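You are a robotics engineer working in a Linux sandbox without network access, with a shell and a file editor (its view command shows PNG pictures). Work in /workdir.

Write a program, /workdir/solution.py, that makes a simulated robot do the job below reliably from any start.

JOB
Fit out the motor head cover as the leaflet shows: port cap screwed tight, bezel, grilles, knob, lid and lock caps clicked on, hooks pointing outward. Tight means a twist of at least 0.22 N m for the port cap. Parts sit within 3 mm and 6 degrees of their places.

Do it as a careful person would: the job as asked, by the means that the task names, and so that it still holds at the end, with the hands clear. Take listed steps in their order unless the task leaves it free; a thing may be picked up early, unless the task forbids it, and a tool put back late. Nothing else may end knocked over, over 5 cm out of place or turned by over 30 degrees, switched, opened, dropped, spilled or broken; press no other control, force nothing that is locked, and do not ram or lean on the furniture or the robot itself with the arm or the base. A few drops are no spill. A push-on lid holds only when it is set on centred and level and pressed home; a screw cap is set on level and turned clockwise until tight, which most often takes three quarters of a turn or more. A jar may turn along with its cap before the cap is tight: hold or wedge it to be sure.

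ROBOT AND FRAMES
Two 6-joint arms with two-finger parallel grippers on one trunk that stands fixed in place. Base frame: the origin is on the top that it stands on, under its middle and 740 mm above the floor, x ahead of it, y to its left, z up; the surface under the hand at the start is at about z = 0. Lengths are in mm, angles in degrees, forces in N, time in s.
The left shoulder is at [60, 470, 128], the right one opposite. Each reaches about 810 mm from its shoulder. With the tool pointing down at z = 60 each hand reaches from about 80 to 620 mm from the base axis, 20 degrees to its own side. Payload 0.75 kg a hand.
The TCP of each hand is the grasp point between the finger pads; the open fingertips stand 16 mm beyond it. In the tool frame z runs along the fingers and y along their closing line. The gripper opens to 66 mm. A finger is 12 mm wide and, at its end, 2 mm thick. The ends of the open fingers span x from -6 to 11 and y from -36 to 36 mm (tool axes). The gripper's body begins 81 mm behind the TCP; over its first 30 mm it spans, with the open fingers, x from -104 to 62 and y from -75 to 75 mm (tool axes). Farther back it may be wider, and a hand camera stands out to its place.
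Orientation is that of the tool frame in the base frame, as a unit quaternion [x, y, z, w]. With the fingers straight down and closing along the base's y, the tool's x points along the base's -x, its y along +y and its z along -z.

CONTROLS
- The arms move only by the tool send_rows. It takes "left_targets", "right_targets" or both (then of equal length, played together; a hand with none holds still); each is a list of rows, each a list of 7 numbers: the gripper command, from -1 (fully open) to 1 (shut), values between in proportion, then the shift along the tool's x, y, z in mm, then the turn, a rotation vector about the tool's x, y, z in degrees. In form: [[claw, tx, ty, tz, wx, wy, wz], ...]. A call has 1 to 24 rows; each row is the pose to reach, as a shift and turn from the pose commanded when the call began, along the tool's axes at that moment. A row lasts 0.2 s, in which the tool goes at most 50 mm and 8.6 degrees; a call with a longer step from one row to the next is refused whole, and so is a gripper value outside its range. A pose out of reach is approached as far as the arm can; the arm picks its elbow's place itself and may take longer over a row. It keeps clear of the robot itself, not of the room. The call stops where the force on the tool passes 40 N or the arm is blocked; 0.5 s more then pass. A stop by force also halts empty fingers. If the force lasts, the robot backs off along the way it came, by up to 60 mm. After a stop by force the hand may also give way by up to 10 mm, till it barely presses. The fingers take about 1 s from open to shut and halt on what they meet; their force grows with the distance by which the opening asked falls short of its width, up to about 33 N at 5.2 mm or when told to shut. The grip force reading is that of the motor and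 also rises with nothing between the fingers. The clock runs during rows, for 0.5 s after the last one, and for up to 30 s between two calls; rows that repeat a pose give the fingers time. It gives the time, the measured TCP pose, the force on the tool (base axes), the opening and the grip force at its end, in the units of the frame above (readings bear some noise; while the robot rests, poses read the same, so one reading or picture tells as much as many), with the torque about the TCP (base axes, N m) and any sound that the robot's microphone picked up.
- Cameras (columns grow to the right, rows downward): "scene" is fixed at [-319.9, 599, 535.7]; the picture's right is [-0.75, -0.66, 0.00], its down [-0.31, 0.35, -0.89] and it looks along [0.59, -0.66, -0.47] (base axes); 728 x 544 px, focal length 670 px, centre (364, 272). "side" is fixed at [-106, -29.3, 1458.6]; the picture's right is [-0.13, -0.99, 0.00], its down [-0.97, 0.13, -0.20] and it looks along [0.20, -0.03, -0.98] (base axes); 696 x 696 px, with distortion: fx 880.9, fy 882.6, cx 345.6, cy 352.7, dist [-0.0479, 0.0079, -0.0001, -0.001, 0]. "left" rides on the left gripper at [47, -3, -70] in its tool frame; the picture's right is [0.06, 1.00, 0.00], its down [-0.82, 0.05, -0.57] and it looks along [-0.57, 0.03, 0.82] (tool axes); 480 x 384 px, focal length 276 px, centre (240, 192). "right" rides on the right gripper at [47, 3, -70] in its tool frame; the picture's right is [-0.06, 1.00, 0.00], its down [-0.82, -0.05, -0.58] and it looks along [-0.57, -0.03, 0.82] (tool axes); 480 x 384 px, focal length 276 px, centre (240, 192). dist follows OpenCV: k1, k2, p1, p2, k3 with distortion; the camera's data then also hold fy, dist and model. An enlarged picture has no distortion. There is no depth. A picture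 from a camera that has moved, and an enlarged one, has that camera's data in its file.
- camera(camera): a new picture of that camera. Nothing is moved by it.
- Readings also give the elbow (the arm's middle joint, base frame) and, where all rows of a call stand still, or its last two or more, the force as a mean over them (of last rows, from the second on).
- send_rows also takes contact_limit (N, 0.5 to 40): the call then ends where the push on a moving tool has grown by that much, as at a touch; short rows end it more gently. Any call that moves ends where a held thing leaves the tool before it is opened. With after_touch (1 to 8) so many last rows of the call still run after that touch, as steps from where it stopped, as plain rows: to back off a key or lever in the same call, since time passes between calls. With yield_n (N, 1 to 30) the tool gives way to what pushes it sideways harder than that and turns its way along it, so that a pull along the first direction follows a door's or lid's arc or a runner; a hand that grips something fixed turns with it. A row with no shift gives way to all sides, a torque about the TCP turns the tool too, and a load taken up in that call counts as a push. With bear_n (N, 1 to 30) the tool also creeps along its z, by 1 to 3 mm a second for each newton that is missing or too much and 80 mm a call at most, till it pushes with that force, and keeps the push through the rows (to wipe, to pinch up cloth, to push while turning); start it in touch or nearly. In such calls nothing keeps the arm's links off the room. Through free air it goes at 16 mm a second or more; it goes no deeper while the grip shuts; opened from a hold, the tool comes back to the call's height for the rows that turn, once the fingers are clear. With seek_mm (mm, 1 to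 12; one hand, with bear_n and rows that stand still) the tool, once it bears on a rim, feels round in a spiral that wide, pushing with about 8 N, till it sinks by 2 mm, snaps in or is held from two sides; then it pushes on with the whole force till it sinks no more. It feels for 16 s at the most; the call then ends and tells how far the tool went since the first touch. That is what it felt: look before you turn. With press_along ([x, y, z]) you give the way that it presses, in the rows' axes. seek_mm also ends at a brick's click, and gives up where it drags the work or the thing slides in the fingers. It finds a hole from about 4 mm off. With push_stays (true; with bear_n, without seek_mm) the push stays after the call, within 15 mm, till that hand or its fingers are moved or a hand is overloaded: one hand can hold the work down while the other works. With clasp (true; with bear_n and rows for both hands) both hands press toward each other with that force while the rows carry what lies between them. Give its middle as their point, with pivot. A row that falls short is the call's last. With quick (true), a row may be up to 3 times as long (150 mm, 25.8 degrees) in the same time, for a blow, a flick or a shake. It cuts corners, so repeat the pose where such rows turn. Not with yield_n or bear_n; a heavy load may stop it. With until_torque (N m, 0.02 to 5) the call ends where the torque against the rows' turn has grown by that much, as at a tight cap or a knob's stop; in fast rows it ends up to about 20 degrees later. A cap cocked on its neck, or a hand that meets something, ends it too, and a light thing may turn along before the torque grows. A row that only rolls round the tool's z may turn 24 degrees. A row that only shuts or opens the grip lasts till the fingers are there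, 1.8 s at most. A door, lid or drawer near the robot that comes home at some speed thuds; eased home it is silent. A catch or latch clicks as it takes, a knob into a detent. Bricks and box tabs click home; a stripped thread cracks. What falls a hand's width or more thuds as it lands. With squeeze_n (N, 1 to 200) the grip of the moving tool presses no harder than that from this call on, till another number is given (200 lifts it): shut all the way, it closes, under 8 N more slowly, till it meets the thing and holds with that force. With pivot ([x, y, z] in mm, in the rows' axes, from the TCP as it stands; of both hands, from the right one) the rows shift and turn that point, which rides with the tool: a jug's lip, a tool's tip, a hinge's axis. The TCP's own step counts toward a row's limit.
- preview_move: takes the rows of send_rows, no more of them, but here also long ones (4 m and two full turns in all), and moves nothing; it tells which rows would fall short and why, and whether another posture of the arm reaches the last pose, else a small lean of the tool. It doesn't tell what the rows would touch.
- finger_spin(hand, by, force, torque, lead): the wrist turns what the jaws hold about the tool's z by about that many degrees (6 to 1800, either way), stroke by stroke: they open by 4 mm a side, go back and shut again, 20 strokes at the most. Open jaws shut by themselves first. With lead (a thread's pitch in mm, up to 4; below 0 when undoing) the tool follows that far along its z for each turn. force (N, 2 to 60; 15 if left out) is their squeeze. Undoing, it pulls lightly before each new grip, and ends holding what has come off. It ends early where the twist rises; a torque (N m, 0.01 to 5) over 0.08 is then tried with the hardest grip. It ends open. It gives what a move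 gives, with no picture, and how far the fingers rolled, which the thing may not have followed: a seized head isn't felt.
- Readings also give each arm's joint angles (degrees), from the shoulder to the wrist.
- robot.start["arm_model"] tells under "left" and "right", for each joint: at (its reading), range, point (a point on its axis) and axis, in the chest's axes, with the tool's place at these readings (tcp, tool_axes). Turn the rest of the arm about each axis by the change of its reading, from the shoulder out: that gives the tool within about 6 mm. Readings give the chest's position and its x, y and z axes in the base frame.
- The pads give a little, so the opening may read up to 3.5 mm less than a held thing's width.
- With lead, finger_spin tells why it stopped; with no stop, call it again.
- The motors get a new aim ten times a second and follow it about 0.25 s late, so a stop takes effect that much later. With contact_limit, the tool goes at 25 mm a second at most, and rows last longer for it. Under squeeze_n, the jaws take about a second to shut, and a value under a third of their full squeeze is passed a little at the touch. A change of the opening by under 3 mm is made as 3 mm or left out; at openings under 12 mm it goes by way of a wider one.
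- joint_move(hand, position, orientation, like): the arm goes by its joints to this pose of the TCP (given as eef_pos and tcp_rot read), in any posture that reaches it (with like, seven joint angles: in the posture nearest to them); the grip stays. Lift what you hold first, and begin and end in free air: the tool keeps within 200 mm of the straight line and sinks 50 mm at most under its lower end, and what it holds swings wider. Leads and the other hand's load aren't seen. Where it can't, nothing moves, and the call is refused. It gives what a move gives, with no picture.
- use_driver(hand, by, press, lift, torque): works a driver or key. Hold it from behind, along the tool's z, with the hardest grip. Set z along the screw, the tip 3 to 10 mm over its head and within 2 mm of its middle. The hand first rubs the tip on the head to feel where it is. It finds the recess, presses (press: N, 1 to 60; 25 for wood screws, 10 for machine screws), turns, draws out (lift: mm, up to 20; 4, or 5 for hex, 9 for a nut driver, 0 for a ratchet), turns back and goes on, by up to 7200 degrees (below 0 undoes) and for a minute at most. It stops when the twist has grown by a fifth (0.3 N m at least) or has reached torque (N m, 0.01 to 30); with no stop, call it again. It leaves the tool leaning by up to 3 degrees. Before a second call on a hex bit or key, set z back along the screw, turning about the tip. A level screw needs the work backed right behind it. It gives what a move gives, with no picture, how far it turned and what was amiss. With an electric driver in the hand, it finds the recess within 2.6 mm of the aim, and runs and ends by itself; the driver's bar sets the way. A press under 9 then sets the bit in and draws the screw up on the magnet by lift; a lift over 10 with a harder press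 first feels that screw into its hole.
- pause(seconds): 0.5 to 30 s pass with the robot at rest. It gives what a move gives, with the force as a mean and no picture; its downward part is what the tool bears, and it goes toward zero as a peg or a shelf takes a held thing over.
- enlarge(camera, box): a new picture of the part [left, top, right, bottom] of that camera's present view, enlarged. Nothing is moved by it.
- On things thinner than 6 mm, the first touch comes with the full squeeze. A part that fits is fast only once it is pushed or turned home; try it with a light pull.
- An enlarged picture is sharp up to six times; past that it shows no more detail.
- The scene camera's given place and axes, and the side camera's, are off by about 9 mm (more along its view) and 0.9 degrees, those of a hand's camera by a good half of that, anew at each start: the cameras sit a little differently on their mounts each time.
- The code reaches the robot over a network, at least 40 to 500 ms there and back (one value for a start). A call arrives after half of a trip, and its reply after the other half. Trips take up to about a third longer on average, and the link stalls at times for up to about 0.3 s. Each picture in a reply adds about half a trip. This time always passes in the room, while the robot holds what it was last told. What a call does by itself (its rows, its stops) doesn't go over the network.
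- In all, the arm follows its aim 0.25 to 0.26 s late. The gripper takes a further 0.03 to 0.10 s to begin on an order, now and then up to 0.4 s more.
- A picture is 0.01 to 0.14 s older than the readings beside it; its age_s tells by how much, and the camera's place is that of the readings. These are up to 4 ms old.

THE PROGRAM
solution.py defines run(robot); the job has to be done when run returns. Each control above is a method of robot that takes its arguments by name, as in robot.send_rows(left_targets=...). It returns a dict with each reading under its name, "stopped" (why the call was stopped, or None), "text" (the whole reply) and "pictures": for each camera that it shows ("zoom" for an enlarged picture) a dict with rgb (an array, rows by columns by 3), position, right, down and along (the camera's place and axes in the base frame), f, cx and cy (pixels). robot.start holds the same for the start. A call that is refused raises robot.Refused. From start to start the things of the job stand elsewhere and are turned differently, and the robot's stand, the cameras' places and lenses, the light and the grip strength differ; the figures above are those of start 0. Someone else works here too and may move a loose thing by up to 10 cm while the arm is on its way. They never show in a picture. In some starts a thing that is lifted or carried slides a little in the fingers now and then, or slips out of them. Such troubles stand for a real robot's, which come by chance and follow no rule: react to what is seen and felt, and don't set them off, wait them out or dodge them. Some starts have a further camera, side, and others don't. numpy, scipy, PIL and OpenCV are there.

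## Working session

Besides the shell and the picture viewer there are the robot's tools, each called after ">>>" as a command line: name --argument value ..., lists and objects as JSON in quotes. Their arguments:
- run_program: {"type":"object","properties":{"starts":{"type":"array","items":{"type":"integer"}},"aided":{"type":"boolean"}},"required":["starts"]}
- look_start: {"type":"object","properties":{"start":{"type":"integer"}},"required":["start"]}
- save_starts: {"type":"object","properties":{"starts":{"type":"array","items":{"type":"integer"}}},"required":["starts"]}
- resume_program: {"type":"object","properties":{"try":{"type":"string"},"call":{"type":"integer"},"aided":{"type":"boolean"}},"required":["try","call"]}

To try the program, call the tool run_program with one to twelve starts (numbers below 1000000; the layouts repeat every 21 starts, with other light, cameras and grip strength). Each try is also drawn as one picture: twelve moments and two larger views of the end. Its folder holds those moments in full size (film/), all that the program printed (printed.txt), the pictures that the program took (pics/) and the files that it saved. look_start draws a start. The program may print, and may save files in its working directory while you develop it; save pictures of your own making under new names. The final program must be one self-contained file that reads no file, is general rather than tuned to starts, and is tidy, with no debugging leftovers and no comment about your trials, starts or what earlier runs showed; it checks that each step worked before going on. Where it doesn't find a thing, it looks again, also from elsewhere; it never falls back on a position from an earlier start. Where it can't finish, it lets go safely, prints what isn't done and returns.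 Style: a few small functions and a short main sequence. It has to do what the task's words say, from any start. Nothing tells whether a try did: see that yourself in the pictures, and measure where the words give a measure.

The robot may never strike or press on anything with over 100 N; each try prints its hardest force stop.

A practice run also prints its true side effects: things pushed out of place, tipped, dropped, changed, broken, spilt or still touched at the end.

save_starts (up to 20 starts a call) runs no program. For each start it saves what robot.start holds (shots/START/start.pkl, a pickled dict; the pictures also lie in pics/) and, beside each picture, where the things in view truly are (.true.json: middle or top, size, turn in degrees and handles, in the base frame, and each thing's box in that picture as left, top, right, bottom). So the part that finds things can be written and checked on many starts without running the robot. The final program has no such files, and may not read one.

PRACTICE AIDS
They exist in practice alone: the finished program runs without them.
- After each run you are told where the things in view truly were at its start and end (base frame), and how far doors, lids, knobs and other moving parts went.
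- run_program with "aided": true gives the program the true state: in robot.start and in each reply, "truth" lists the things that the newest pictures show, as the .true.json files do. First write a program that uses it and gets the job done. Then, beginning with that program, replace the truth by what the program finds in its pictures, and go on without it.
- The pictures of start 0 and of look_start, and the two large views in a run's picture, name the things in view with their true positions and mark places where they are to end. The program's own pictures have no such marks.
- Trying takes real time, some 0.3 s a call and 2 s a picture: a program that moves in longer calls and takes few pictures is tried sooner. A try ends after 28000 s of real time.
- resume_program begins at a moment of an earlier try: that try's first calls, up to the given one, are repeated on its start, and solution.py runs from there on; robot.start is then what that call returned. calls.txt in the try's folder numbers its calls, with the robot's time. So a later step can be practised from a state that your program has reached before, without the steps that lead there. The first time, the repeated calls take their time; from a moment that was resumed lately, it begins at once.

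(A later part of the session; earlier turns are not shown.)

```bash
cd /workdir && cat src/g_find.py src/h_plan.py
```

```text
# ---------------------------------------------------------------- finding the things

def find_leaflet(pictures):
    """The pose of the leaflet's stand, from the dark drawings of the cover on it."""
    drawings = [(163, 42), (82, 42), (-19, 52), (-142, 47), (163, 219), (-79, 219), (-160, 219)]
    drawings += [(u, 131) for u in (163, 82, 0, -81, -161)]
    dark = [(u + du, v + dv) for u, v in drawings for du, dv in ((-26, 0), (26, 0), (0, -22), (0, 22))]
    light = [(u + du, v - 30) for u, v in drawings for du in (-33, 33)] + [(u, v) for u in (-208, 208) for v in (42, 131)]
    marks = apply(turn('y', 28), [(0, u, v) for u, v in dark + light])
    signs = np.r_[-np.ones(len(dark)), np.ones(len(light))]
    best, steps = np.array([250., 0., 0.]), np.array([10., 10., 3.])
    for counts in (10, 22, 10), (3, 3, 3):
        guesses = best + steps * (np.indices(2 * np.array(counts) + 1).reshape(3, -1).T - counts)
        points = np.array([apply(shift(x, y) @ turn('z', yaw), marks) for x, y, yaw in guesses])
        votes = 0
        for picture in pictures:
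            shade = np.tanh(((picture.rgb / picture.white).min(2) - .65) / .1) * ~picture.silhouette([picture.fingers], 2)
            shade = np.pad(cv2.GaussianBlur(shade, (0, 0), 2)[1:-1, 1:-1], 1).astype('f4')
            votes = votes + sample(shade, picture.project(apply(inv(picture.pose), points))) @ signs
        best, steps = guesses[np.argmax(votes)], steps / 3
    return shift(*best[:2]) @ turn('z', best[2])


def blockers_in(picture, world, but=None):
    back = inv(picture.pose)
    return [picture.fingers] + [(shape, back @ pose, 0.) for shape, pose in world.bodies(but)]


def on_level(picture, pixels, height):
    """Where the rays through pixels meet a level plane."""
    rays = np.c_[(pixels - picture.centre) / picture.f, np.ones(len(pixels))] @ picture.pose[:3, :3].T
    return picture.pose[:3, 3] + rays * ((height - picture.pose[2, 3]) / np.minimum(rays[:, 2:], -1e-3))


def patches(picture, paint, blockers):
    """The pixels of each patch of this colour, or of edges for PLAIN, that belongs to nothing known."""
    free = ~picture.silhouette(blockers, 3)
    busy = free & (picture.paint == paint) & ((paint != PLAIN) | (norm(picture.grain, axis=2) > .45))
    busy = cv2.morphologyEx(busy.astype('u1'), cv2.MORPH_CLOSE, np.ones((5, 5)))
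    for contour in cv2.findContours(busy, cv2.RETR_EXTERNAL, cv2.CHAIN_APPROX_SIMPLE)[0]:
        hull = cv2.convexHull(contour)
        if cv2.contourArea(hull) > 40:
            pixels = np.argwhere(free & cv2.dilate(cv2.fillConvexPoly(0 * busy, hull, 1), np.ones((11, 11))))[:, ::-1]
            tiles = (pixels // 120) @ [1, 9] * (len(pixels) > 12000 and paint in (PLAIN, DARK))
            yield from (pixels[tiles == tile] for tile in np.unique(tiles))


def likeness(picture, kind, pose):
    """How well the colours agree with a part at this pose in the camera's frame, from 0 to 1."""
    mask = picture.silhouette([(kind.shape, pose)]) & ~picture.silhouette([picture.fingers])
    return min(1., (picture.paint[mask] == kind.paint).sum() / (kind.share * mask.sum() + 1))


def slide(picture, kind, pixels):
    """For each turn of a standing part, the score and pose with its middle at the best of the pixels."""
    middle = [0, 0, kind.height / 2]
    spot = on_level(picture, pixels.mean(0)[None], middle[2])[0]
    scale = picture.f / apply(inv(picture.pose), spot)[2]
    painted = (picture.paint[pixels[:, 1], pixels[:, 0]] == kind.paint).sum() / scale ** 2
    if norm(spot - picture.pose[:3, 3]) > 460 or painted < .7 * kind.share * kind.width * kind.radius:
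        return
    blur = max(1., kind.radius * scale / 14)
    grain = cv2.GaussianBlur(picture.grain, (0, 0), blur) * max(1, blur / 1.5)
    pixels = pixels[((pixels - pixels[0]) % round(1.4 * blur) == 0).all(1)]
    for yaw in np.arange(0, kind.period or 1, 15 if kind.radius < 50 else 10):
        pose = inv(picture.pose) @ shift(*spot[:2]) @ turn('z', yaw)
        points, along, _ = kind.shape.outline(inv(pose)[:3, 3], kind.radius * scale / 6 / picture.f)
        across = np.cross(apply(pose, points), along @ pose[:3, :3].T)
        angles = 2 * np.arctan2(across[:, 1], across[:, 0])
        template = picture.project(apply(pose, points)) - picture.project(apply(pose, middle))
        scores = np.tensordot(sample(grain, pixels[:, None] + template), np.c_[np.cos(angles), np.sin(angles)]) / len(angles)
        place = on_level(picture, pixels[[scores.argmax()]], middle[2])[0]
        yield scores.max(), shift(*place[:2]) @ turn('z', yaw)


def measure(picture, world, thing, slack, frame=np.eye(4), guess=None):
    """Fits a thing with a slack about a frame of its own; the pose is in the world and the score includes the colours."""
    kind, pose = thing.kind, inv(picture.pose) @ (thing.pose if guess is None else guess)
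    nearer = (inv(pose)[:3, 3] - [0, 0, kind.height * .7]) * .15 / kind.radius
    found = fit(picture, kind.shape, pose, doubt(slack, frame), blockers_in(picture, world, thing), 60, nearer)
    found.score *= likeness(picture, kind, found.pose)
    found.pose = picture.pose @ found.pose
    return found


def lying(distance, angle):
    """The slack of a thing that stays on what it stands on."""
    return [distance, distance, .7, .2, .2, angle]


def view_of(picture, world, thing):
    """How good a picture's view of a thing is: the share of it that shows, less for a far one."""
    pose = inv(picture.pose) @ thing.pose
    shown = in_view(picture, apply(pose, thing.kind.shape.corners), blockers_in(picture, world, thing)).mean()
    return shown * min(1., 330 / norm(pose[:3, 3]))


def find(world, kind, pictures):
    """The likeliest part of a kind, besides those known, that the pictures show."""
    guesses, best = [], Thing(kind, np.eye(4))
    for picture in pictures:
        for pixels in patches(picture, kind.paint, blockers_in(picture, world)):
            for score, pose in sorted(slide(picture, kind, pixels), key=lambda guess: -guess[0])[:3]:
                guesses.append((score * likeness(picture, kind, inv(picture.pose) @ pose), pose, picture))
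    tried = []
    for _, pose, picture in sorted(guesses, key=lambda guess: -guess[0]):
        if len(tried) == 6:
            break
        if any(alike(kind, pose, other, 12, 20) for other in tried) or world.clearance(apply(pose, [[0, 0, 8]])) < .3 * kind.width:
            continue
        tried.append(pose)
        thing = Thing(kind, measure(picture, world, Thing(kind, pose), lying(2, 6)).pose)
        views = np.array([view_of(other, world, thing) for other in pictures])
        chosen = [k for k in np.argsort(-views)[:3] if views[k] > .6]
        thing.score = sum(views[k] * measure(pictures[k], world, thing, lying(4, 3)).score for k in chosen) / (views[chosen].sum() + .1)
        best = max(best, thing, key=lambda thing: thing.score)
    return best


def alike(kind, pose, other, distance, angle):
    """Whether two poses of a part are the same within these bounds."""
    gap = inv(pose) @ other
    return norm(gap[:3, 3]) < distance and max(tilt_of(gap), abs(wrap(yaw_of(gap), kind.period or 1e-3))) < angle


def park(arms, world, but=None):
    for arm in arms:
        rest = polar(arm, 5, 270, 200, -25)
        if arm is not but and norm((arm.tool - rest)[:3, 3]) > 40:
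            arm.follow(route(arm, world, rest, 66, margin=25))


def look_round(arm, world, aside=0):
    """Pictures of all of the bench on the arm's side; the last one is toward the leaflet."""
    views = [polar(arm, bearing - aside, radius + 3 * aside, 220, -15) for bearing, radius in
             ((68, 350), (92, 310), (100, 170), (60, 170), (20, 170), (-15, 180), (-3, 370), (22, 380), (45, 380))]
    arm.set_opening(66)
    arm.follow(route(arm, world, views[0], 66, margin=25))
    pictures = [arm.look()]
    for view in *views[1:], pointing([40, 130 * arm.side, 230], -35 * arm.side, 5):
        arm.follow(arm.swing(arm.tool, view))
        pictures.append(arm.look())
    return pictures


def take_stock(world, pictures):
    """Adds the missing parts that the pictures show, the most striking ones first."""
    missing = [BEZEL, HANDLE, SEAL, RED_SWITCH, FILTER, FILTER, LOCK, LOCK, GREEN_SWITCH, HOOK, HOOK, LENS, LID,
               CONTROLLER, GRILLE, GRILLE, KNOB, CAP, OUTLET]
    for thing in world.things:
        missing.remove(thing.kind)
    for kind in missing:
        thing = find(world, kind, pictures)
        note(f'   found {kind.name} {thing.score:.2f}', thing.pose[:3, 3]) if thing.score < .35 or len(missing) < 19 else 0
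        if thing.score > .24:
            world.things.append(thing)


def search(arms, world, kind):
    """The loose parts of a kind; where none is known, the arms look round for one."""
    for aside, arm in itertools.product((0, 10), sorted(arms, key=lambda arm: norm(arm.tool[:2, 3]))):
        if not world.loose(kind):
            park(arms, world, but=arm)
            take_stock(world, look_round(arm, world, aside))
    return world.loose(kind)


def survey(arms, world):
    pictures = []
    for arm in arms:
        arm.reset(arm.joints(shift(z=20) @ arm.tool))
        calibrate_mount(arm)
    for arm in arms:
        calibrate(arm, world)
        pictures += look_round(arm, world)
        park([arm], world)
    world.fixtures['leaflet'] = LEAFLET, find_leaflet(pictures[9::10])
    take_stock(world, pictures)


# ---------------------------------------------------------------- choosing grasps

@dataclass(eq=False)
class Seat:
    kind: Kind
    pose: np.ndarray
    rim: float          # how far above its seat the part stands on the rim of its guide
    inside: float       # how far above its seat it is surely in that guide
    snaps: bool = False


def on_deck(x, y, z=0., yaw=0.):
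    return shift(x, y, DECK + z) @ turn('z', yaw)


SEATS = [Seat(SEAL, on_deck(100, 0), 20, 18.2), Seat(CAP, on_deck(100, 0, 9), 11, 9.6),
         *(Seat(FILTER, on_deck(52, y), 10, 5) for y in (62, -62)),
         *(Seat(GRILLE, on_deck(52, y), 10, 6, True) for y in (62, -62)),
         *(Seat(kind, on_deck(ROW, y), 9, 4.5) for kind, y in
           ((RED_SWITCH, 63), (GREEN_SWITCH, 35), (LENS, 11), (CONTROLLER, -17), (OUTLET, -55))),
         Seat(BEZEL, on_deck(ROW, 0), 11, 5, True),
         Seat(KNOB, on_deck(ROW, -17, 22), 10, 6, True), Seat(LID, on_deck(ROW, -55, 21), 9, 5.5, True),
         Seat(HANDLE, on_deck(0, 0), 18.7, 8),
         *(Seat(LOCK, on_deck(0, y, 8), 10.7, 6.5, True) for y in (80, -80)),
         Seat(HOOK, on_deck(0, 117, yaw=180), 16, 7), Seat(HOOK, on_deck(0, -117), 16, 7)]


@dataclass(eq=False)
class Plan:
    cost: float = np.inf
    arm: Arm = None
    thing: Thing = None
    grasp: np.ndarray = None    # the tool's pose in the part's frame
    opening: float = 66.
    goal: np.ndarray = None


def awkwardness(arm, tool):
    """What speaks against working at a pose: infinite where it, or the way up from it, is out of reach."""
    if not (arm.reaches(tool) and arm.reaches(shift(z=35) @ tool)):
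        return np.inf
    q, balls = arm.joints(tool), hand_balls(66)[:12]
    from_shoulder = (norm(apply(inv(arm.model.base) @ tool, balls[:, :3])[:, :2], axis=1) - balls[:, 3]).min()
    return (abs(q[3]) / 10 + abs(q[5]) / 15 + max(0., 65 - q[2]) ** 2 / 60 + max(0., 30 - q[4]) / 2
            + max(0., 130 - from_shoulder) + sum(20 * max(0., 1 - norm(q - other) / 25) for other in arm.mishaps))


def holds(arm, world, thing, pose, lean, spares):
    """The cost, turn and opening of each way to hold a part at a pose with the tool leaning so much."""
    kind, found = thing.kind, []
    for yaw in (-90, 90) if not kind.round else range(0, 360, 15):
        tool = pose @ kind.grasp(yaw, lean)
        cost = max(awkwardness(arm, pose @ kind.grasp(yaw + sway, lean)) for sway in ((-35, 0, 35) if kind in (SEAL, CAP) and pose[2, 3] > DECK + 5 else (0,)))
        if cost < np.inf:
            found.append((cost, yaw, tool))
    best = []
    for cost, yaw, tool in sorted(found, key=lambda way: way[0]):
        if best and kind.round and cost > min(best)[0]:
            break
        for spare in spares:
            opening = min(66, kind.span + spare)
            room = min(world.hand_clearance(shift(z=z) @ tool, opening, thing) for z in (0, 25))
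            if room > 0:
                best.append((cost + max(0., 6 - room) ** 2 + (spares[0] - spare) / 2, yaw, opening))
            if room > 6:
                break
    return sorted(best)


def plan(arms, world, thing, start, goal, limit=np.inf):
    """The best way to take a part from one pose to another with one grasp, if there is one under a limit of cost."""
    kind, best = thing.kind, Plan(limit)
    for lean, arm in itertools.product((0, 5, 10, -10, 15, 20, -20, 25, 30, 35, 40), arms):
        base = lean ** 2 / 40
        ends = holds(arm, world, thing, goal, lean, [8]) if base < best.cost else []
        starts = holds(arm, world, thing, start, lean, [22, 15, 9]) if ends else []
        for (first, yaw, opening), (last, end, _) in itertools.product(starts, ends):
            if base + first + last < best.cost and (kind.period < 360 or yaw == end):
                best = Plan(base + first + last, arm, thing, kind.grasp(yaw, lean), opening, goal @ turn('z', end - yaw))
    return best


def free_spots(world, thing, key):
    """Poses on the bench or the deck with room for a part, at places well apart, in the order of a key of the place."""
    kind, taken = thing.kind, []
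    low, high = kind.shape.corners.min(0), kind.shape.corners.max(0)
    footprint = np.mgrid[low[0]:high[0]:5j, low[1]:high[1]:15j, 8:9].reshape(3, -1).T
    places = [np.array([x, y, DECK * (np.hypot(x, y) < 155)]) for x in range(-300, 200, 15) for y in range(-420, 421, 15)
              if abs(np.hypot(x, y) - 155) > 25 + kind.radius]
    for place in sorted(places, key=key):
        if all(norm(place - other) > 35 for other in taken):
            poses = [shift(*place) @ turn('z', yaw) for yaw in np.arange(0, kind.period or 1, 45)]
            poses = [pose for pose in poses if world.clearance(apply(pose, footprint), but=thing) > (7 if place[2] else 12)]
            taken += [place] * bool(poses)
            yield from poses


def relay(arms, world, thing, goal, limit):
    """The first half of the best way to a goal by a place where the part is set down and taken anew."""
    def farness(place):
        return max(norm(place[:2] - arm.model.base[:2, 3]) for arm in arms) - place[2]

    best = Plan(limit)
    for spot in itertools.islice(free_spots(world, thing, farness), 8 if thing.kind.round else 32):
        second = plan(arms, world, thing, spot, goal, best.cost)
        first = plan(arms, world, thing, thing.pose, spot, 2 * (best.cost - second.cost))
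        if first.arm:
            best, first.cost = first, first.cost / 2 + second.cost
    return best
```

```bash
cd /workdir && cat src/i_hold.py src/j_job.py; cat dev/hooks.py dev/full.py
```

```text
# ---------------------------------------------------------------- taking and setting down

STEADY, SLIPPED = [.15, .15, .15, .15, .15, .15], [3, .5, 3, 1, 6, 1]
TIGHT = .22 + .2        # N m; the reading also holds the wrist's friction


def close_up(arm, thing):
    """A picture enlarged round a thing."""
    pixels = arm.view.project(apply(inv(arm.model.camera(arm.q)) @ thing.pose, thing.kind.shape.corners))
    half = arm.view.size / 2 * max(.4, ((np.ptp(pixels, axis=0) + 60) / arm.view.size).max())
    if half[0] > .42 * arm.view.size[0]:
        return arm.look()
    middle = ((pixels.min(0) + pixels.max(0)) / 2).clip(half, arm.view.size - half)
    return arm.look([*(middle - half), *(middle + half)])


def best_of(*fits):
    """The first of some fits, unless a later one is clearly better."""
    note('    fits', *['%.2f' % found.score for found in fits], to_vector(inv(fits[0].pose) @ fits[-1].pose))
    return functools.reduce(lambda best, other: other if other.score > 1.2 * best.score else best, fits)


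def track_cover(arm, world):
    """Follows the cover, which has some play in its ring."""
    picture = arm.look()
    held = [(arm.hold.thing.kind.shape, inv(picture.pose) @ arm.hold.pose, 2.)] if arm.hold else []
    found = fit(picture, world, inv(picture.pose), doubt([1.5, 1.5, 0, 0, 0, .7]), [picture.fingers, *held])
    note(f'   [{picture.n}] cover {found.score:.2f} n={found.count}', to_vector(picture.pose @ found.pose)[[0, 1, 5]], to_vector(picture.pose @ found.pose @ world.cover)[[0, 1, 5]])
    if found.score > .25 and found.count > 60:
        world.move_cover(picture.pose @ found.pose)


class Hold:
    """A part between the fingers."""

    def __init__(self, arm, world, thing):
        self.arm, self.world, self.thing, self.grasp = arm, world, thing, inv(thing.pose) @ arm.tool

    @property
    def pose(self):
        return self.arm.tool @ inv(self.grasp)

    @property
    def foot(self):
        return inv(self.grasp)[:3, 3]

    def check(self, *slacks):
        """Looks how the part sits in the fingers."""
        self.thing.pose = self.pose
        picture = close_up(self.arm, self.thing)
        self.thing.pose = self.pose
        pinch = shift(*apply(self.grasp, TIP - [0, 0, 4])) @ turn('z', yaw_of(self.grasp @ DOWN))
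        found = best_of(*(measure(picture, self.world, self.thing, slack, pinch) for slack in slacks))
        note(f'   [{picture.n}] held', to_vector(inv(self.pose @ pinch) @ found.pose @ pinch))
        if found.score > .15:
            self.thing.pose, self.grasp = found.pose, inv(found.pose) @ self.arm.tool

    def carry(self, pose):
        self.arm.follow(route(self.arm, self.world, pose @ self.grasp, self.arm.opening, self.thing, self.grasp))

    def stir(self, pose, radius):
        """Rubs the part once round a small circle about a pose, so that it can drop into its guide."""
        angles = np.arange(10) * np.pi / 4 + np.arctan2(*(self.pose - pose)[1::-1, 3])
        twist = 15 * radius / max(self.thing.kind.radius, 25)
        poses = [shift(radius * np.cos(a), radius * np.sin(a)) @ pose @ turn('z', twist * np.sin(1.5 * a)) for a in angles]
        self.arm.bear([self.arm.steer(pose @ self.grasp, self.foot, self.arm.q) for pose in poses], 2, self.foot)

    def lower(self, goal, seat):
        """Lets the part down from above its guide, stirring it where it is held up; tells whether it got in."""
        arm, rim, radius = self.arm, shift(z=seat.rim) @ goal @ self.grasp, 0.
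        arm.poise(rim, self.foot, 9)
        note('    poise', to_vector(inv(goal) @ self.pose) - [0, 0, seat.rim + 9, 0, 0, 0])
        arm.sink(rim, self.foot, 3.5)
        for _ in range(30):
            height = self.pose[2, 3] - goal[2, 3]
            note(f'    stir {radius:.1f}', to_vector(inv(goal) @ self.pose))
            if height < seat.inside or arm.clicked:
                return True
            if radius > 4:
                break
            if radius:
                self.stir(shift(z=height) @ goal, radius)
            else:
                arm.bear([arm.joints(shift(z=max(0, height - step)) @ goal @ self.grasp) for step in (0, 1.5, 3)], 1, self.foot)
            radius = 0. if self.pose[2, 3] - goal[2, 3] < height - 1.2 else radius + .9
        return False

    def release(self):
        kind = self.thing.kind
        self.arm.bear([self.arm.q] * 2)
        self.thing.pose = self.pose
        self.arm.grip(kind.span + 8)
        self.arm.hold = None
        lift_clear(self.arm, self.world, kind.height - kind.grip + 20)


def lift_clear(arm, world, height):
    """Raises the hand by a height, or by more where it needs that to open wide, and opens it."""
    while height < 90 and world.hand_clearance(shift(z=height) @ arm.tool, 66) < 8:
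        height += 10
    arm.follow(arm.line(arm.tool, shift(z=height) @ arm.tool, 6))
    arm.grip(66)


def confirm(world, thing, found):
    """Takes over a fit of a thing, or forgets the thing if it isn't there."""
    if found.score < np.clip(.65 * thing.score, .18, .4):
        world.things.remove(thing)
        raise Trouble(f'the {thing.kind.name} is not where it was')
    thing.pose = found.pose


def track(arm, world, thing):
    """Brings the pose of a loose thing up to date."""
    picture, before, found = arm.look(), thing.pose, Fit(thing.pose)
    for _ in range(3):
        guesses = [found.pose @ shift(x, y) for x in (0, -11, 11) for y in (0, -11, 11)]
        found = max((measure(picture, world, thing, lying(3, 6), guess=guess) for guess in guesses), key=lambda fit: fit.score)
        if norm((found.pose - guesses[0])[:3, 3]) < 5:
            break
    note(f'   [{picture.n}] track {found.score:.2f}/{thing.score:.2f}', to_vector(inv(thing.pose) @ found.pose), 'z %.1f' % found.pose[2, 3])
    confirm(world, thing, found)
    if not alike(thing.kind, before, thing.pose, 7, 12):
        raise Trouble(f'the {thing.kind.name} has moved')


def take(world, way):
    arm, thing, kind = way.arm, way.thing, way.thing.kind
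    clear, beyond = kind.height - kind.grip + 9, 0.
    arm.set_opening(66)
    arm.follow(route(arm, world, shift(z=clear + 30) @ thing.pose @ way.grasp, 66))
    track(arm, world, thing)
    arm.set_opening(way.opening)
    arm.poise(thing.pose @ way.grasp, TIP, clear)
    found = measure(close_up(arm, thing), world, thing, lying(1.5, 2))
    note(f'   [{arm.robot.n}] near {found.score:.2f}', to_vector(inv(thing.pose) @ found.pose), 'z %.1f' % found.pose[2, 3])
    confirm(world, thing, found)
    for _ in range(3):
        above = arm.sink(thing.pose @ way.grasp, TIP, beyond)
        note('    down', apply(arm.tool, TIP) - apply(thing.pose @ way.grasp, TIP), to_vector(inv(arm.tool) @ thing.pose @ way.grasp)[3:])
        beyond += .7 * above
        if not 1.5 < above < 6:
            break
    if above > 4:
        raise Trouble(f'the fingers do not get down to the {kind.name}')
    arm.bear([arm.q])
    arm.grip(0)
    note('    opening', arm.opening, kind.span)
    if abs(arm.opening + 1 - kind.span) > 3:
        arm.grip(way.opening)
        raise Trouble(f'the {kind.name} does not sit in the fingers')
    arm.hold = Hold(arm, world, thing)
    arm.hold.check([.5, 1.5, .3, .3, .3, 2])
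    return arm.hold


def set_down(hold, pose):
    hold.carry(shift(z=20) @ pose)
    hold.check(STEADY, SLIPPED)
    hold.arm.poise(pose @ hold.grasp, hold.foot, 10)
    hold.arm.sink(pose @ hold.grasp, hold.foot, 3.5)
    hold.release()
    hold.thing.pose = shift(*hold.thing.pose[:2, 3] - pose[:2, 3]) @ pose


def insert(hold, seat, place):
    """Sets a held part into its guide, at a place given in the cover's frame."""
    arm, world = hold.arm, hold.world
    if seat.kind is CAP and alike(CAP, hold.pose, world.cover @ place, seat.inside - 2, 8):
        return
    hold.carry(shift(z=seat.rim + 14) @ world.cover @ place)
    arm.clicked = False
    for _ in range(4):
        hold.check(STEADY, SLIPPED)
        track_cover(arm, world)
        if hold.lower(world.cover @ place, seat):
            return
        arm.follow(arm.line(arm.tool, shift(z=seat.rim + 12) @ world.cover @ place @ hold.grasp, 5))
    raise Trouble(f'the {seat.kind.name} does not go in')


def press(arm, pose, point, forces):
    """Presses toward a pose ever harder, till something clicks; gives how far above it the point ends."""
    for force in forces:
        if arm.clicked:
            break
        try:
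            arm.bear([arm.joints(pose)] * 2, force, point)
        except Trouble:
            break
        note('    press', force, apply(arm.tool, point) - apply(pose, point), arm.reply[arm.hand + '_ft_force'])
    return arm.above(pose, point)


def press_on_top(arm, world, thing, goal, forces):
    """Presses a part with the ends of both fingers, one of them on its high side if it leans."""
    kind, ways = thing.kind, []
    opening = 38 if kind.wall else max(kind.width - 19, 4)
    for heading, lean in itertools.product(range(0, 360, 15) if kind.round else (-90, 90), range(0, 41, 5)):
        corner = np.array([7 if lean else 1.5, 0, TIP[2]])
        tool = goal @ pointing([0, 0, kind.height], heading, lean) @ shift(*TIP - corner)
        cost = awkwardness(arm, tool) + lean ** 2 / 40 + 200 * abs(thing.pose[:2, 2] @ tool[:2, 0])
        if cost < np.inf:
            ways.append((cost + 3 * max(0., 4 - world.hand_clearance(tool, opening, thing)) ** 2, tool, corner))
    if not ways:
        raise Trouble(f'the top of the {kind.name} is out of reach')
    _, tool, corner = min(ways, key=lambda way: way[0])
    top = shift(z=max(0., apply(thing.pose, kind.shape.corners)[:, 2].max() - goal[2, 3] - kind.height)) @ tool
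    arm.set_opening(opening)
    arm.follow(route(arm, world, shift(z=18) @ top, 66))
    arm.poise(top, corner, 8)
    arm.sink(top, corner, 3)
    note('    touch', apply(arm.tool, corner) - apply(tool, corner), arm.opening, 'lean %.0f' % (180 - tilt_of(tool)), thing.pose[:2, 2] @ tool[:2, :2])
    height = press(arm, tool, corner, forces)
    arm.bear([arm.q] * 2)
    lift_clear(arm, world, 25)
    return height


def screw_on(hold, goal):
    """Turns the held cap clockwise, stroke by stroke, till it stands and the twist is well over what is asked."""
    arm = hold.arm
    heading, lean = yaw_of(hold.grasp @ DOWN), 180 - tilt_of(hold.grasp)
    grasps = {angle: shift(z=3) @ goal @ CAP.grasp(heading + angle, lean) for angle in range(110, -111, -5)}
    costs = {angle: awkwardness(arm, tool) + 99 * (hold.world.hand_clearance(tool, 60, hold.thing) < 2)
             for angle, tool in grasps.items()}
    beyond = [angle for angle, cost in costs.items() if cost > costs[0] + 12]
    first, last = min([115, *(angle for angle in beyond if angle > 20)]), max([-115, *(angle for angle in beyond if angle < -20)])
    stroke = [shift(z=hold.pose[2, 3] - goal[2, 3]) @ goal @ turn('z', angle) @ hold.grasp for angle in range(0, last, -5)]
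    for _ in range(1100 // (first - last - 10)):
        for k in range(1, len(stroke), 4):
            arm.follow([arm.joints(tool) for tool in stroke[k:k + 4]], 3, hold.foot)
            note('    turn', k, to_vector(inv(stroke[k:k + 4][-1]) @ arm.tool), arm.reply[arm.hand + '_moment'], arm.reply[arm.hand + '_ft_force'])
            if arm.reply[arm.hand + '_moment'][2] > TIGHT:
                return
        stroke = [grasps[angle] for angle in range(first - 5, last, -5)]
        arm.bear([arm.q])
        arm.grip(60)
        arm.follow([arm.joints(shift(z=3) @ tool) for tool in stroke[::-1]])
        arm.sink(stroke[0], TIP)
        arm.grip(0)
    raise Trouble('the port cap does not get tight')


# ---------------------------------------------------------------- the job

def bring(arms, world, seat):
    """Takes a part for a seat, by way of another place where that is easier; gives the hold and the place on the cover."""
    goal = shift(z=seat.inside) @ world.cover @ seat.pose
    for detours in (2, 1, 0):
        things = search(arms, world, seat.kind)
        way = min([Plan(), *(plan(arms, world, thing, thing.pose, goal) for thing in things)], key=lambda way: way.cost)
        relays = [relay(arms, world, thing, goal, min(way.cost - 20, 150)) for thing in things if way.cost > 40 and detours]
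        first = min([way, *(other for other in relays if other.arm)], key=lambda way: way.cost)
        if not first.arm:
            raise Trouble(f'no {seat.kind.name} can be ' + ('reached' if things else 'found'))
        note('==', seat.kind.name, first.arm.hand, 'lean %.0f open %.0f cost %.0f' % (180 - tilt_of(first.grasp), first.opening, way.cost), 'RELAY %.0f' % first.cost if first is not way else '', int(time.time() - T0))
        park(arms, world, but=first.arm)
        first.arm.mishaps += [first.arm.joints(pose @ first.grasp) for pose in (first.thing.pose, first.goal)]
        hold = take(world, first)
        if first is way:
            return hold, seat.pose @ inv(goal) @ way.goal
        set_down(hold, first.goal)


def inspect(arm, world, thing, goal):
    """Looks where a part that has been let go is; gives its pose relative to its goal."""
    picture = close_up(arm, thing)
    found = best_of(measure(picture, world, thing, [1, 1, 1, .7, .7, 6 if thing.kind.round else 1], guess=goal),
                    measure(picture, world, thing, [2, 2, 4, 5, 5, 6]))
    note(f'   [{picture.n}] SEAT', thing.kind.name, arm.clicked, to_vector(inv(goal) @ found.pose))
    thing.score = 0.
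    confirm(world, thing, found)
    return inv(goal) @ found.pose


def fit_part(arms, world, seat):
    hold, place = bring(arms, world, seat)
    insert(hold, seat, place)
    arm, thing, goal, felt = hold.arm, hold.thing, world.cover @ place, np.inf
    try:
        if seat.kind is CAP:
            screw_on(hold, goal)
        elif seat.kind is not SEAL:
            felt = press(arm, goal @ hold.grasp, hold.foot, (6, 12, 17) if seat.snaps else (3,))
    finally:
        hold.release()
    for presses in range(6 if seat.kind is SEAL else 3)[::-1]:
        if seat.kind in (SEAL, CAP):
            track_cover(arm, world)
        goal = world.cover @ place
        off = inspect(arm, world, thing, goal)
        centred, level, low = norm(off[:2, 3]) < 4, tilt_of(off) < 4.5, off[2, 3] < (4 if felt < 1.5 else 2)
        if centred and level and low and (arm.clicked or not seat.snaps):
            thing.pose, thing.fitted = goal @ turn('z', yaw_of(off) * seat.kind.round), True
            return
        if not (presses and centred) or seat.kind is CAP or off[2, 3] > seat.inside + 1.5:
            raise Trouble(f'the {seat.kind.name} is not seated')
        hard = seat.snaps or seat.kind is SEAL and level and off[2, 3] < 12
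        felt = press_on_top(arm, world, thing, goal, (8, 15, 20, 24, 27, 30) if hard else (2, 8, 14))


def recover(arm, world):
    """Sets down what the hand still holds, and gets it clear."""
    hold = arm.hold
    if hold and arm.opening > 2:
        for spot in free_spots(world, hold.thing, lambda place: norm(place - hold.pose[:3, 3]) + 3 * place[2]):
            if awkwardness(arm, spot @ hold.grasp) < 25 and world.hand_clearance(spot @ hold.grasp, 66, hold.thing) > 5:
                set_down(hold, spot)
                break
    elif hold:
        arm.hold = None
        world.things.remove(hold.thing)
    if world.hand_clearance(arm.tool, 66) < 15:
        lift_clear(arm, world, 25)


def persist(arms, world, step, tries):
    """Tries a step again after each trouble."""
    for left in range(tries)[::-1]:
        try:
            for arm in arms:
                recover(arm, world)
            return step()
        except Trouble as trouble:
            note('TROUBLE', str(trouble)[:200])
            if not left:
                raise


def run(robot):
    arms, world, to_do = [Arm(robot, 'left'), Arm(robot, 'right')], World(), list(SEATS)
    note(DATA.update(world=world, arms=arms) or '')
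    try:
        survey(arms, world)
        note('found', len(world.things), dump('models', {a.hand: a.model.__dict__ for a in arms}) or '')
        for seat in SEATS:
            persist(arms, world, lambda: fit_part(arms, world, seat), 6)
            to_do.remove(seat)
            for arm in arms:
                arm.mishaps.clear()
    except Trouble as trouble:
        print('Stopped:', trouble)
    try:
        persist(arms, world, lambda: park(arms, world), 3)
    except Trouble as trouble:
        print('The hands could not be parked:', trouble)
    print('Not fitted: ' + ', '.join(seat.kind.name for seat in to_do) if to_do else 'All parts are fitted.')
import pickle,time,traceback,builtins
np.set_printoptions(precision=2,suppress=True,linewidth=220)
LOG=open('log.txt','w'); T0=time.time(); DATA={}
def print(*a): builtins.print(*a,file=LOG,flush=True)
def dump(name,x): pickle.dump(x,open(name+'.pkl','wb'))
class Spy:
    def __init__(s,robot): s.r=robot; s.n=0; s.start=robot.start; s.Refused=robot.Refused; s.truth={}; s.note(robot.start)
    def note(s,r):
        s.last=r
    def __getattr__(s,name):
        def call(**k):
            if time.time()-T0>DATA.get('limit',3600): print('WATCHDOG'); raise SystemExit
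            r=getattr(s.r,name)(**k); s.n+=1; s.note(r)
            extra={k:v for k,v in r.items() if not k.startswith(('left','right','chest')) and k not in('t','text','pictures','truth','taken','stops so far') and v}
            if extra and name!='preview_move': print(f'  [{s.n}] {name}',extra)
            if name=='send_rows' and 'out of reach' in r['text']: print(f'  [{s.n}] SHORT',[l for l in r['text'].split(chr(10)) if 'reach' in l])
            return r
        return call
_look=Arm.look
def look(self,window=None):
    p=_look(self,window); p.n=self.robot.n
    d=dict(next(iter(self.robot.last['pictures'].values()))); d['rgb']=cv2.imencode('.png',d['rgb'])[1]
    dump('p%04d'%p.n,dict(data=d,hand=self.hand,q=p.q,pose=p.pose,opening=p.opening,mount=self.model.mount,truth=self.robot.last.get('truth'),tag=DATA.get('tag'),
        things=[(t.kind.name,t.pose,t.fitted) for t in DATA['world'].things] if 'world' in DATA else []))
    return p
Arm.look=look
_sight=sight_cover
def sight_cover(arm,picture,*a,**k):
    f=_sight(arm,picture,*a,**k); T=picture.pose@inv(arm.model.mount); e=to_vector(shift(*-T[:3,3])@inv(f.pose)@inv(picture.pose)@shift(*T[:3,3]))
    print(f'  [{picture.n}] cover {f.score:.2f} n={f.count}',e); return f
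note=print
_run=run
def tagged(name,tag):
    f=globals()[name]
    def g(*a,**k):
        DATA['tag']=tag(*a); return f(*a,**k)
    globals()[name]=g
tagged('survey',lambda *a:'survey'); tagged('search',lambda *a:'search'); tagged('take',lambda w,way:'pick '+way.thing.kind.name)
for n,t in(('insert','hand '),('set_down','down ')): tagged(n,lambda h,*a,t=t:t+h.thing.kind.name)
tagged('inspect',lambda a,w,t,g:'seat '+t.kind.name)
def run(robot):
    DATA['limit']=5400
    try: _run(Spy(robot))
    except Exception: print('CRASH',traceback.format_exc()[-900:]); raise
    print('real',int(time.time()-T0),'cpu',int(time.process_time()))
```

>>> run_program --starts '[2,3,4,5,14,16]' --aided true

```text
start 2: the program ran to its end; ended at 836 s after 603 calls; force stops 0; side effects: none; picture: runs/022_start2/film.png
truly, at the start (base frame, mm): red rocker switch middle [119.0, 150.0, 14.0], turned -120.0 degrees; green rocker switch middle [29.0, 141.0, 14.0], turned -91.0 degrees; pilot lens middle [184.0, 129.0, 12.0], turned -61.0 degrees; speed controller middle [37.0, 189.0, 16.0], turned -72.0 degrees; tool outlet middle [33.0, 269.0, 15.0], turned -81.0 degrees; port seal middle [10.0, -332.0, 5.0], turned -126.0 degrees; cover handle middle [362.0, 227.0, 30.0], turned -82.0 degrees; exhaust filter middle [37.0, -146.0, 10.0], turned -103.0 degrees; cord hook middle [452.0, -176.0, 21.0], turned 66.0 degrees; exhaust filter middle [93.0, -323.0, 10.0], turned -123.0 degrees; cord hook middle [345.0, -280.0, 21.0], turned -119.0 degrees; switch bezel middle [282.0, 254.0, 11.0], turned -87.0 degrees; speed knob middle [101.0, 239.0, 8.0], turned -118.0 degrees; outlet lid middle [198.0, 314.0, 7.0], turned -96.0 degrees; port cap middle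 [269.0, -484.0, 11.0], turned -62.0 degrees; exhaust grille middle [222.0, -283.0, 12.0], turned -85.0 degrees
truly, at the end (base frame, mm): red rocker switch middle [168.0, 13.0, 70.0], turned -90.0 degrees; green rocker switch middle [168.0, -15.0, 70.0], turned -90.0 degrees; pilot lens middle [168.0, -39.0, 68.0], turned -89.0 degrees; speed controller middle [167.0, -66.0, 72.0], turned -90.0 degrees; tool outlet middle [167.0, -105.0, 71.0], turned -90.0 degrees; port seal middle [340.0, -50.0, 60.0], turned -105.0 degrees; cover handle middle [240.0, -50.0, 86.0], turned -90.0 degrees; exhaust filter middle [291.0, 12.0, 66.0], turned -90.0 degrees; cord hook middle [239.0, 76.0, 77.0], turned 90.0 degrees; exhaust filter middle [292.0, -112.0, 66.0], turned -89.0 degrees; cord hook middle [239.0, -177.0, 77.0], turned -90.0 degrees; switch bezel middle [168.0, -50.0, 67.0], turned -90.0 degrees; speed knob middle [167.0, -66.0, 86.0], turned -120.0 degrees; outlet lid middle [167.0, -105.0, 84.0], turned -117.0 degrees; port cap middle [340.0, -50.0, 76.0], turned 10.0 degrees; exhaust grille middle [292.0, 12.0, 68.0], turned -90.0 degrees

start 3: the program ran to its end; ended at 1244 s after 741 calls; force stops 1, the hardest at 79 N; side effects: none; picture: runs/022_start3/film.png
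truly, at the start (base frame, mm): red rocker switch middle [224.0, 254.0, 14.0], turned -68.0 degrees; green rocker switch middle [334.0, 241.0, 14.0], turned -83.0 degrees; pilot lens middle [278.0, 264.0, 12.0], turned -69.0 degrees; speed controller middle [135.0, 265.0, 16.0], turned -119.0 degrees; tool outlet middle [362.0, 484.0, 15.0], turned -127.0 degrees; port seal middle [173.0, -348.0, 5.0], turned -57.0 degrees; cover handle middle [467.0, 392.0, 30.0], turned -104.0 degrees; exhaust filter middle [163.0, -190.0, 10.0], turned -100.0 degrees; cord hook middle [460.0, -214.0, 21.0], turned 104.0 degrees; exhaust filter middle [232.0, -220.0, 10.0], turned -107.0 degrees; cord hook middle [568.0, -246.0, 21.0], turned -98.0 degrees; switch bezel middle [371.0, 360.0, 11.0], turned -92.0 degrees; speed knob middle [246.0, 338.0, 8.0], turned -85.0 degrees; outlet lid middle [190.0, 342.0, 7.0], turned -73.0 degrees; port cap middle [328.0, -359.0, 11.0], turned -93.0 degrees; exhaust grille middle [309.0, -188.0, 12.0], turned -94.0 degrees
truly, at the end (base frame, mm): red rocker switch middle [270.0, 114.0, 70.0], turned -90.0 degrees; green rocker switch middle [270.0, 86.0, 70.0], turned -89.0 degrees; pilot lens middle [270.0, 62.0, 68.0], turned -107.0 degrees; speed controller middle [271.0, 34.0, 72.0], turned -90.0 degrees; tool outlet middle [271.0, -4.0, 71.0], turned 90.0 degrees; port seal middle [442.0, 52.0, 60.0], turned 33.0 degrees; cover handle middle [342.0, 52.0, 86.0], turned 90.0 degrees; exhaust filter middle [394.0, 114.0, 66.0], turned -90.0 degrees; cord hook middle [341.0, 178.0, 77.0], turned 90.0 degrees; exhaust filter middle [394.0, -10.0, 66.0], turned -90.0 degrees; cord hook middle [343.0, -75.0, 77.0], turned -90.0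 degrees; switch bezel middle [270.0, 51.0, 67.0], turned -90.0 degrees; speed knob middle [271.0, 34.0, 86.0], turned -120.0 degrees; outlet lid middle [271.0, -4.0, 84.0], turned -48.0 degrees; port cap middle [442.0, 52.0, 76.0], turned -5.0 degrees; exhaust grille middle [394.0, 114.0, 68.0], turned -90.0 degrees

start 4: the program ran to its end; ended at 1247 s after 676 calls; force stops 0; side effects: none; picture: runs/022_start4/film.png
truly, at the start (base frame, mm): red rocker switch middle [112.0, 133.0, 14.0], turned -121.0 degrees; green rocker switch middle [154.0, 285.0, 14.0], turned -83.0 degrees; pilot lens middle [157.0, 185.0, 12.0], turned -98.0 degrees; speed controller middle [104.0, 271.0, 16.0], turned -67.0 degrees; tool outlet middle [288.0, 502.0, 15.0], turned -89.0 degrees; port seal middle [130.0, -267.0, 5.0], turned -50.0 degrees; cover handle middle [478.0, 387.0, 30.0], turned -90.0 degrees; exhaust filter middle [248.0, -154.0, 10.0], turned -67.0 degrees; cord hook middle [527.0, -123.0, 21.0], turned 58.0 degrees; exhaust filter middle [156.0, -164.0, 10.0], turned -103.0 degrees; cord hook middle [486.0, -248.0, 21.0], turned -87.0 degrees; switch bezel middle [370.0, 375.0, 11.0], turned -93.0 degrees; speed knob middle [346.0, 243.0, 8.0], turned -86.0 degrees; outlet lid middle [212.0, 415.0, 7.0], turned -102.0 degrees; port cap middle [464.0, -356.0, 11.0], turned -63.0 degrees; exhaust grille middle [320.0, -174.0, 12.0], turned -84.0 degrees
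truly, at the end (base frame, mm): red rocker switch middle [267.0, 114.0, 70.0], turned -90.0 degrees; green rocker switch middle [268.0, 86.0, 70.0], turned -90.0 degrees; pilot lens middle [267.0, 62.0, 68.0], turned -121.0 degrees; speed controller middle [268.0, 34.0, 72.0], turned -90.0 degrees; tool outlet middle [268.0, -4.0, 71.0], turned 90.0 degrees; port seal middle [440.0, 52.0, 60.0], turned 15.0 degrees; cover handle middle [340.0, 52.0, 86.0], turned -90.0 degrees; exhaust filter middle [391.0, 114.0, 66.0], turned -90.0 degrees; cord hook middle [339.0, 178.0, 77.0], turned 91.0 degrees; exhaust filter middle [392.0, -11.0, 66.0], turned -90.0 degrees; cord hook middle [340.0, -75.0, 77.0], turned -90.0 degrees; switch bezel middle [268.0, 51.0, 67.0], turned -90.0 degrees; speed knob middle [268.0, 34.0, 86.0], turned -105.0 degrees; outlet lid middle [268.0, -4.0, 84.0], turned 176.0 degrees; port cap middle [440.0, 52.0, 76.0], turned 39.0 degrees; exhaust grille middle [391.0, 114.0, 68.0], turned -90.0 degrees

start 5: the program ran to its end; ended at 1683 s after 898 calls; force stops 0; side effects: none; picture: runs/022_start5/film.png
truly, at the start (base frame, mm): red rocker switch middle [179.0, 195.0, 14.0], turned -115.0 degrees; green rocker switch middle [99.0, 90.0, 14.0], turned -100.0 degrees; pilot lens middle [305.0, 195.0, 12.0], turned -74.0 degrees; speed controller middle [125.0, 209.0, 16.0], turned -91.0 degrees; tool outlet middle [149.0, 265.0, 15.0], turned -108.0 degrees; port seal middle [230.0, -455.0, 5.0], turned -71.0 degrees; cover handle middle [524.0, 196.0, 30.0], turned -88.0 degrees; exhaust filter middle [248.0, -251.0, 10.0], turned -111.0 degrees; cord hook middle [456.0, -242.0, 21.0], turned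 92.0 degrees; exhaust filter middle [115.0, -256.0, 10.0], turned -53.0 degrees; cord hook middle [383.0, -424.0, 21.0], turned -95.0 degrees; switch bezel middle [458.0, 240.0, 11.0], turned -93.0 degrees; speed knob middle [218.0, 252.0, 8.0], turned -84.0 degrees; outlet lid middle [382.0, 238.0, 7.0], turned -70.0 degrees; port cap middle [398.0, -495.0, 11.0], turned -75.0 degrees; exhaust grille middle [325.0, -290.0, 12.0], turned -87.0 degrees
truly, at the end (base frame, mm): red rocker switch middle [269.0, 11.0, 70.0], turned -91.0 degrees; green rocker switch middle [269.0, -17.0, 70.0], turned -91.0 degrees; pilot lens middle [268.0, -41.0, 68.0], turned -119.0 degrees; speed controller middle [268.0, -69.0, 72.0], turned -91.0 degrees; tool outlet middle [267.0, -107.0, 71.0], turned -91.0 degrees; port seal middle [440.0, -56.0, 61.0], turned -147.0 degrees; cover handle middle [340.0, -54.0, 86.0], turned -91.0 degrees; exhaust filter middle [393.0, 7.0, 66.0], turned -91.0 degrees; cord hook middle [456.0, -242.0, 21.0], turned 92.0 degrees; exhaust filter middle [390.0, -116.0, 66.0], turned -91.0 degrees; cord hook middle [383.0, -424.0, 21.0], turned -95.0 degrees; switch bezel middle [268.0, -52.0, 67.0], turned -91.0 degrees; speed knob middle [268.0, -69.0, 86.0], turned -76.0 degrees; outlet lid middle [267.0, -107.0, 84.0], turned -114.0 degrees; port cap middle [440.0, -56.0, 76.0], turned -34.0 degrees; exhaust grille middle [393.0, 7.0, 68.0], turned -91.0 degrees

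start 14: the program ran to its end; ended at 372 s after 223 calls; force stops 0; side effects: none; picture: runs/022_start14/film.png
truly, at the start (base frame, mm): red rocker switch middle [91.0, 42.0, 14.0], turned -80.0 degrees; green rocker switch middle [143.0, 194.0, 14.0], turned -99.0 degrees; pilot lens middle [179.0, 113.0, 12.0], turned -98.0 degrees; speed controller middle [123.0, 113.0, 16.0], turned -112.0 degrees; tool outlet middle [191.0, 312.0, 15.0], turned -63.0 degrees; port seal middle [258.0, -554.0, 5.0], turned -105.0 degrees; cover handle middle [428.0, 202.0, 30.0], turned -90.0 degrees; exhaust filter middle [136.0, -317.0, 10.0], turned -65.0 degrees; cord hook middle [408.0, -324.0, 21.0], turned 97.0 degrees; exhaust filter middle [190.0, -421.0, 10.0], turned -88.0 degrees; cord hook middle [386.0, -439.0, 21.0], turned -62.0 degrees; switch bezel middle [336.0, 184.0, 11.0], turned -91.0 degrees; speed knob middle [195.0, 178.0, 8.0], turned -65.0 degrees; outlet lid middle [267.0, 230.0, 7.0], turned -83.0 degrees; port cap middle [373.0, -529.0, 11.0], turned -109.0 degrees; exhaust grille middle [261.0, -352.0, 12.0], turned -87.0 degrees
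truly, at the end (base frame, mm): red rocker switch middle [91.0, 42.0, 14.0], turned -80.0 degrees; green rocker switch middle [143.0, 194.0, 14.0], turned -99.0 degrees; pilot lens middle [179.0, 113.0, 12.0], turned -98.0 degrees; speed controller middle [123.0, 113.0, 16.0], turned -112.0 degrees; tool outlet middle [191.0, 312.0, 15.0], turned -63.0 degrees; port seal middle [390.0, -101.0, 60.0], turned -42.0 degrees; cover handle middle [428.0, 202.0, 30.0], turned -90.0 degrees; exhaust filter middle [342.0, -38.0, 66.0], turned -90.0 degrees; cord hook middle [408.0, -324.0, 21.0], turned 97.0 degrees; exhaust filter middle [190.0, -421.0, 10.0], turned -88.0 degrees; cord hook middle [386.0, -439.0, 21.0], turned -62.0 degrees; switch bezel middle [336.0, 184.0, 11.0], turned -91.0 degrees; speed knob middle [195.0, 178.0, 8.0], turned -65.0 degrees; outlet lid middle [267.0, 230.0, 7.0], turned -83.0 degrees; port cap middle [390.0, -101.0, 76.0], turned -50.0 degrees; exhaust grille middle [261.0, -352.0, 12.0], turned -87.0 degrees

start 16: the program ran to its end; ended at 1198 s after 797 calls; force stops 0; side effects: none; picture: runs/022_start16/film.png
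truly, at the start (base frame, mm): red rocker switch middle [239.0, 179.0, 14.0], turned -84.0 degrees; green rocker switch middle [226.0, 229.0, 14.0], turned -104.0 degrees; pilot lens middle [252.0, 127.0, 12.0], turned -79.0 degrees; speed controller middle [136.0, 276.0, 16.0], turned -100.0 degrees; tool outlet middle [160.0, 212.0, 15.0], turned -74.0 degrees; port seal middle [115.0, -346.0, 5.0], turned -76.0 degrees; cover handle middle [446.0, 250.0, 30.0], turned -98.0 degrees; exhaust filter middle [160.0, -261.0, 10.0], turned -104.0 degrees; cord hook middle [447.0, -240.0, 21.0], turned 90.0 degrees; exhaust filter middle [237.0, -304.0, 10.0], turned -121.0 degrees; cord hook middle [437.0, -370.0, 21.0], turned -79.0 degrees; switch bezel middle [371.0, 237.0, 11.0], turned -87.0 degrees; speed knob middle [295.0, 232.0, 8.0], turned -76.0 degrees; outlet lid middle [282.0, 296.0, 7.0], turned -90.0 degrees; port cap middle [388.0, -444.0, 11.0], turned -93.0 degrees; exhaust grille middle [325.0, -285.0, 12.0], turned -88.0 degrees
truly, at the end (base frame, mm): red rocker switch middle [268.0, 11.0, 70.0], turned -91.0 degrees; green rocker switch middle [268.0, -17.0, 70.0], turned -91.0 degrees; pilot lens middle [267.0, -41.0, 68.0], turned -112.0 degrees; speed controller middle [267.0, -69.0, 72.0], turned -91.0 degrees; tool outlet middle [266.0, -107.0, 71.0], turned -91.0 degrees; port seal middle [439.0, -55.0, 60.0], turned 55.0 degrees; cover handle middle [339.0, -54.0, 86.0], turned -91.0 degrees; exhaust filter middle [392.0, 8.0, 66.0], turned -91.0 degrees; cord hook middle [447.0, -240.0, 21.0], turned 90.0 degrees; exhaust filter middle [390.0, -116.0, 66.0], turned -91.0 degrees; cord hook middle [437.0, -370.0, 21.0], turned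 -79.0 degrees; switch bezel middle [267.0, -52.0, 67.0], turned -91.0 degrees; speed knob middle [267.0, -69.0, 86.0], turned -106.0 degrees; outlet lid middle [266.0, -107.0, 84.0], turned -122.0 degrees; port cap middle [439.0, -55.0, 76.0], turned -51.0 degrees; exhaust grille middle [392.0, 8.0, 68.0], turned -91.0 degrees
```

```bash
cd /workdir; for s in 2 3 4 5 14 16; do echo "--- $s"; grep -E "TROUBLE|Stopped|Not fitted|All parts|real |stopped|CRASH" runs/022_start$s/log.txt | cut -c1-220; done
```

```text
--- 2
TROUBLE the lock cap is not where it was
All parts are fitted.
real 874 cpu 38
--- 3
  [635] send_rows {'stopped': 'stopped in row 7 (right hand): the force on the tool passed its limit at 79 N (the readings are from after the stop); the commanded pose is now the measured one', 'heard': 'pop', 'stopped i
TROUBLE stopped in row 7 (right hand): the force on the tool passed its limit at 79 N (the readings are from after the stop); the commanded pose is now the measured one
All parts are fitted.
real 1439 cpu 73
--- 4
TROUBLE the grille has moved
TROUBLE the handle has moved
All parts are fitted.
real 1219 cpu 76
--- 5
TROUBLE the seal is not seated
TROUBLE the lock cap is not where it was
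TROUBLE the lock cap does not go in
TROUBLE the lock cap does not go in
TROUBLE the lock cap does not go in
TROUBLE the lock cap does not go in
TROUBLE the lock cap does not go in
Stopped: the lock cap does not go in
Not fitted: lock cap, lock cap, hook, hook
real 2483 cpu 61
--- 14
TROUBLE no filter can be reached
TROUBLE no filter can be reached
TROUBLE no filter can be reached
TROUBLE no filter can be reached
TROUBLE no filter can be reached
TROUBLE no filter can be reached
Stopped: no filter can be reached
Not fitted: filter, grille, grille, red switch, green switch, lens, controller, outlet, bezel, knob, lid, handle, lock cap, lock cap, hook, hook
real 403 cpu 75
--- 16
TROUBLE a move fell short
TROUBLE the lock cap is not where it was
TROUBLE the lock cap does not go in
TROUBLE the lock cap does not go in
TROUBLE the lock cap does not go in
TROUBLE the lock cap does not go in
TROUBLE the lock cap does not go in
Stopped: the lock cap does not go in
Not fitted: lock cap, lock cap, hook, hook
real 1866 cpu 53
```

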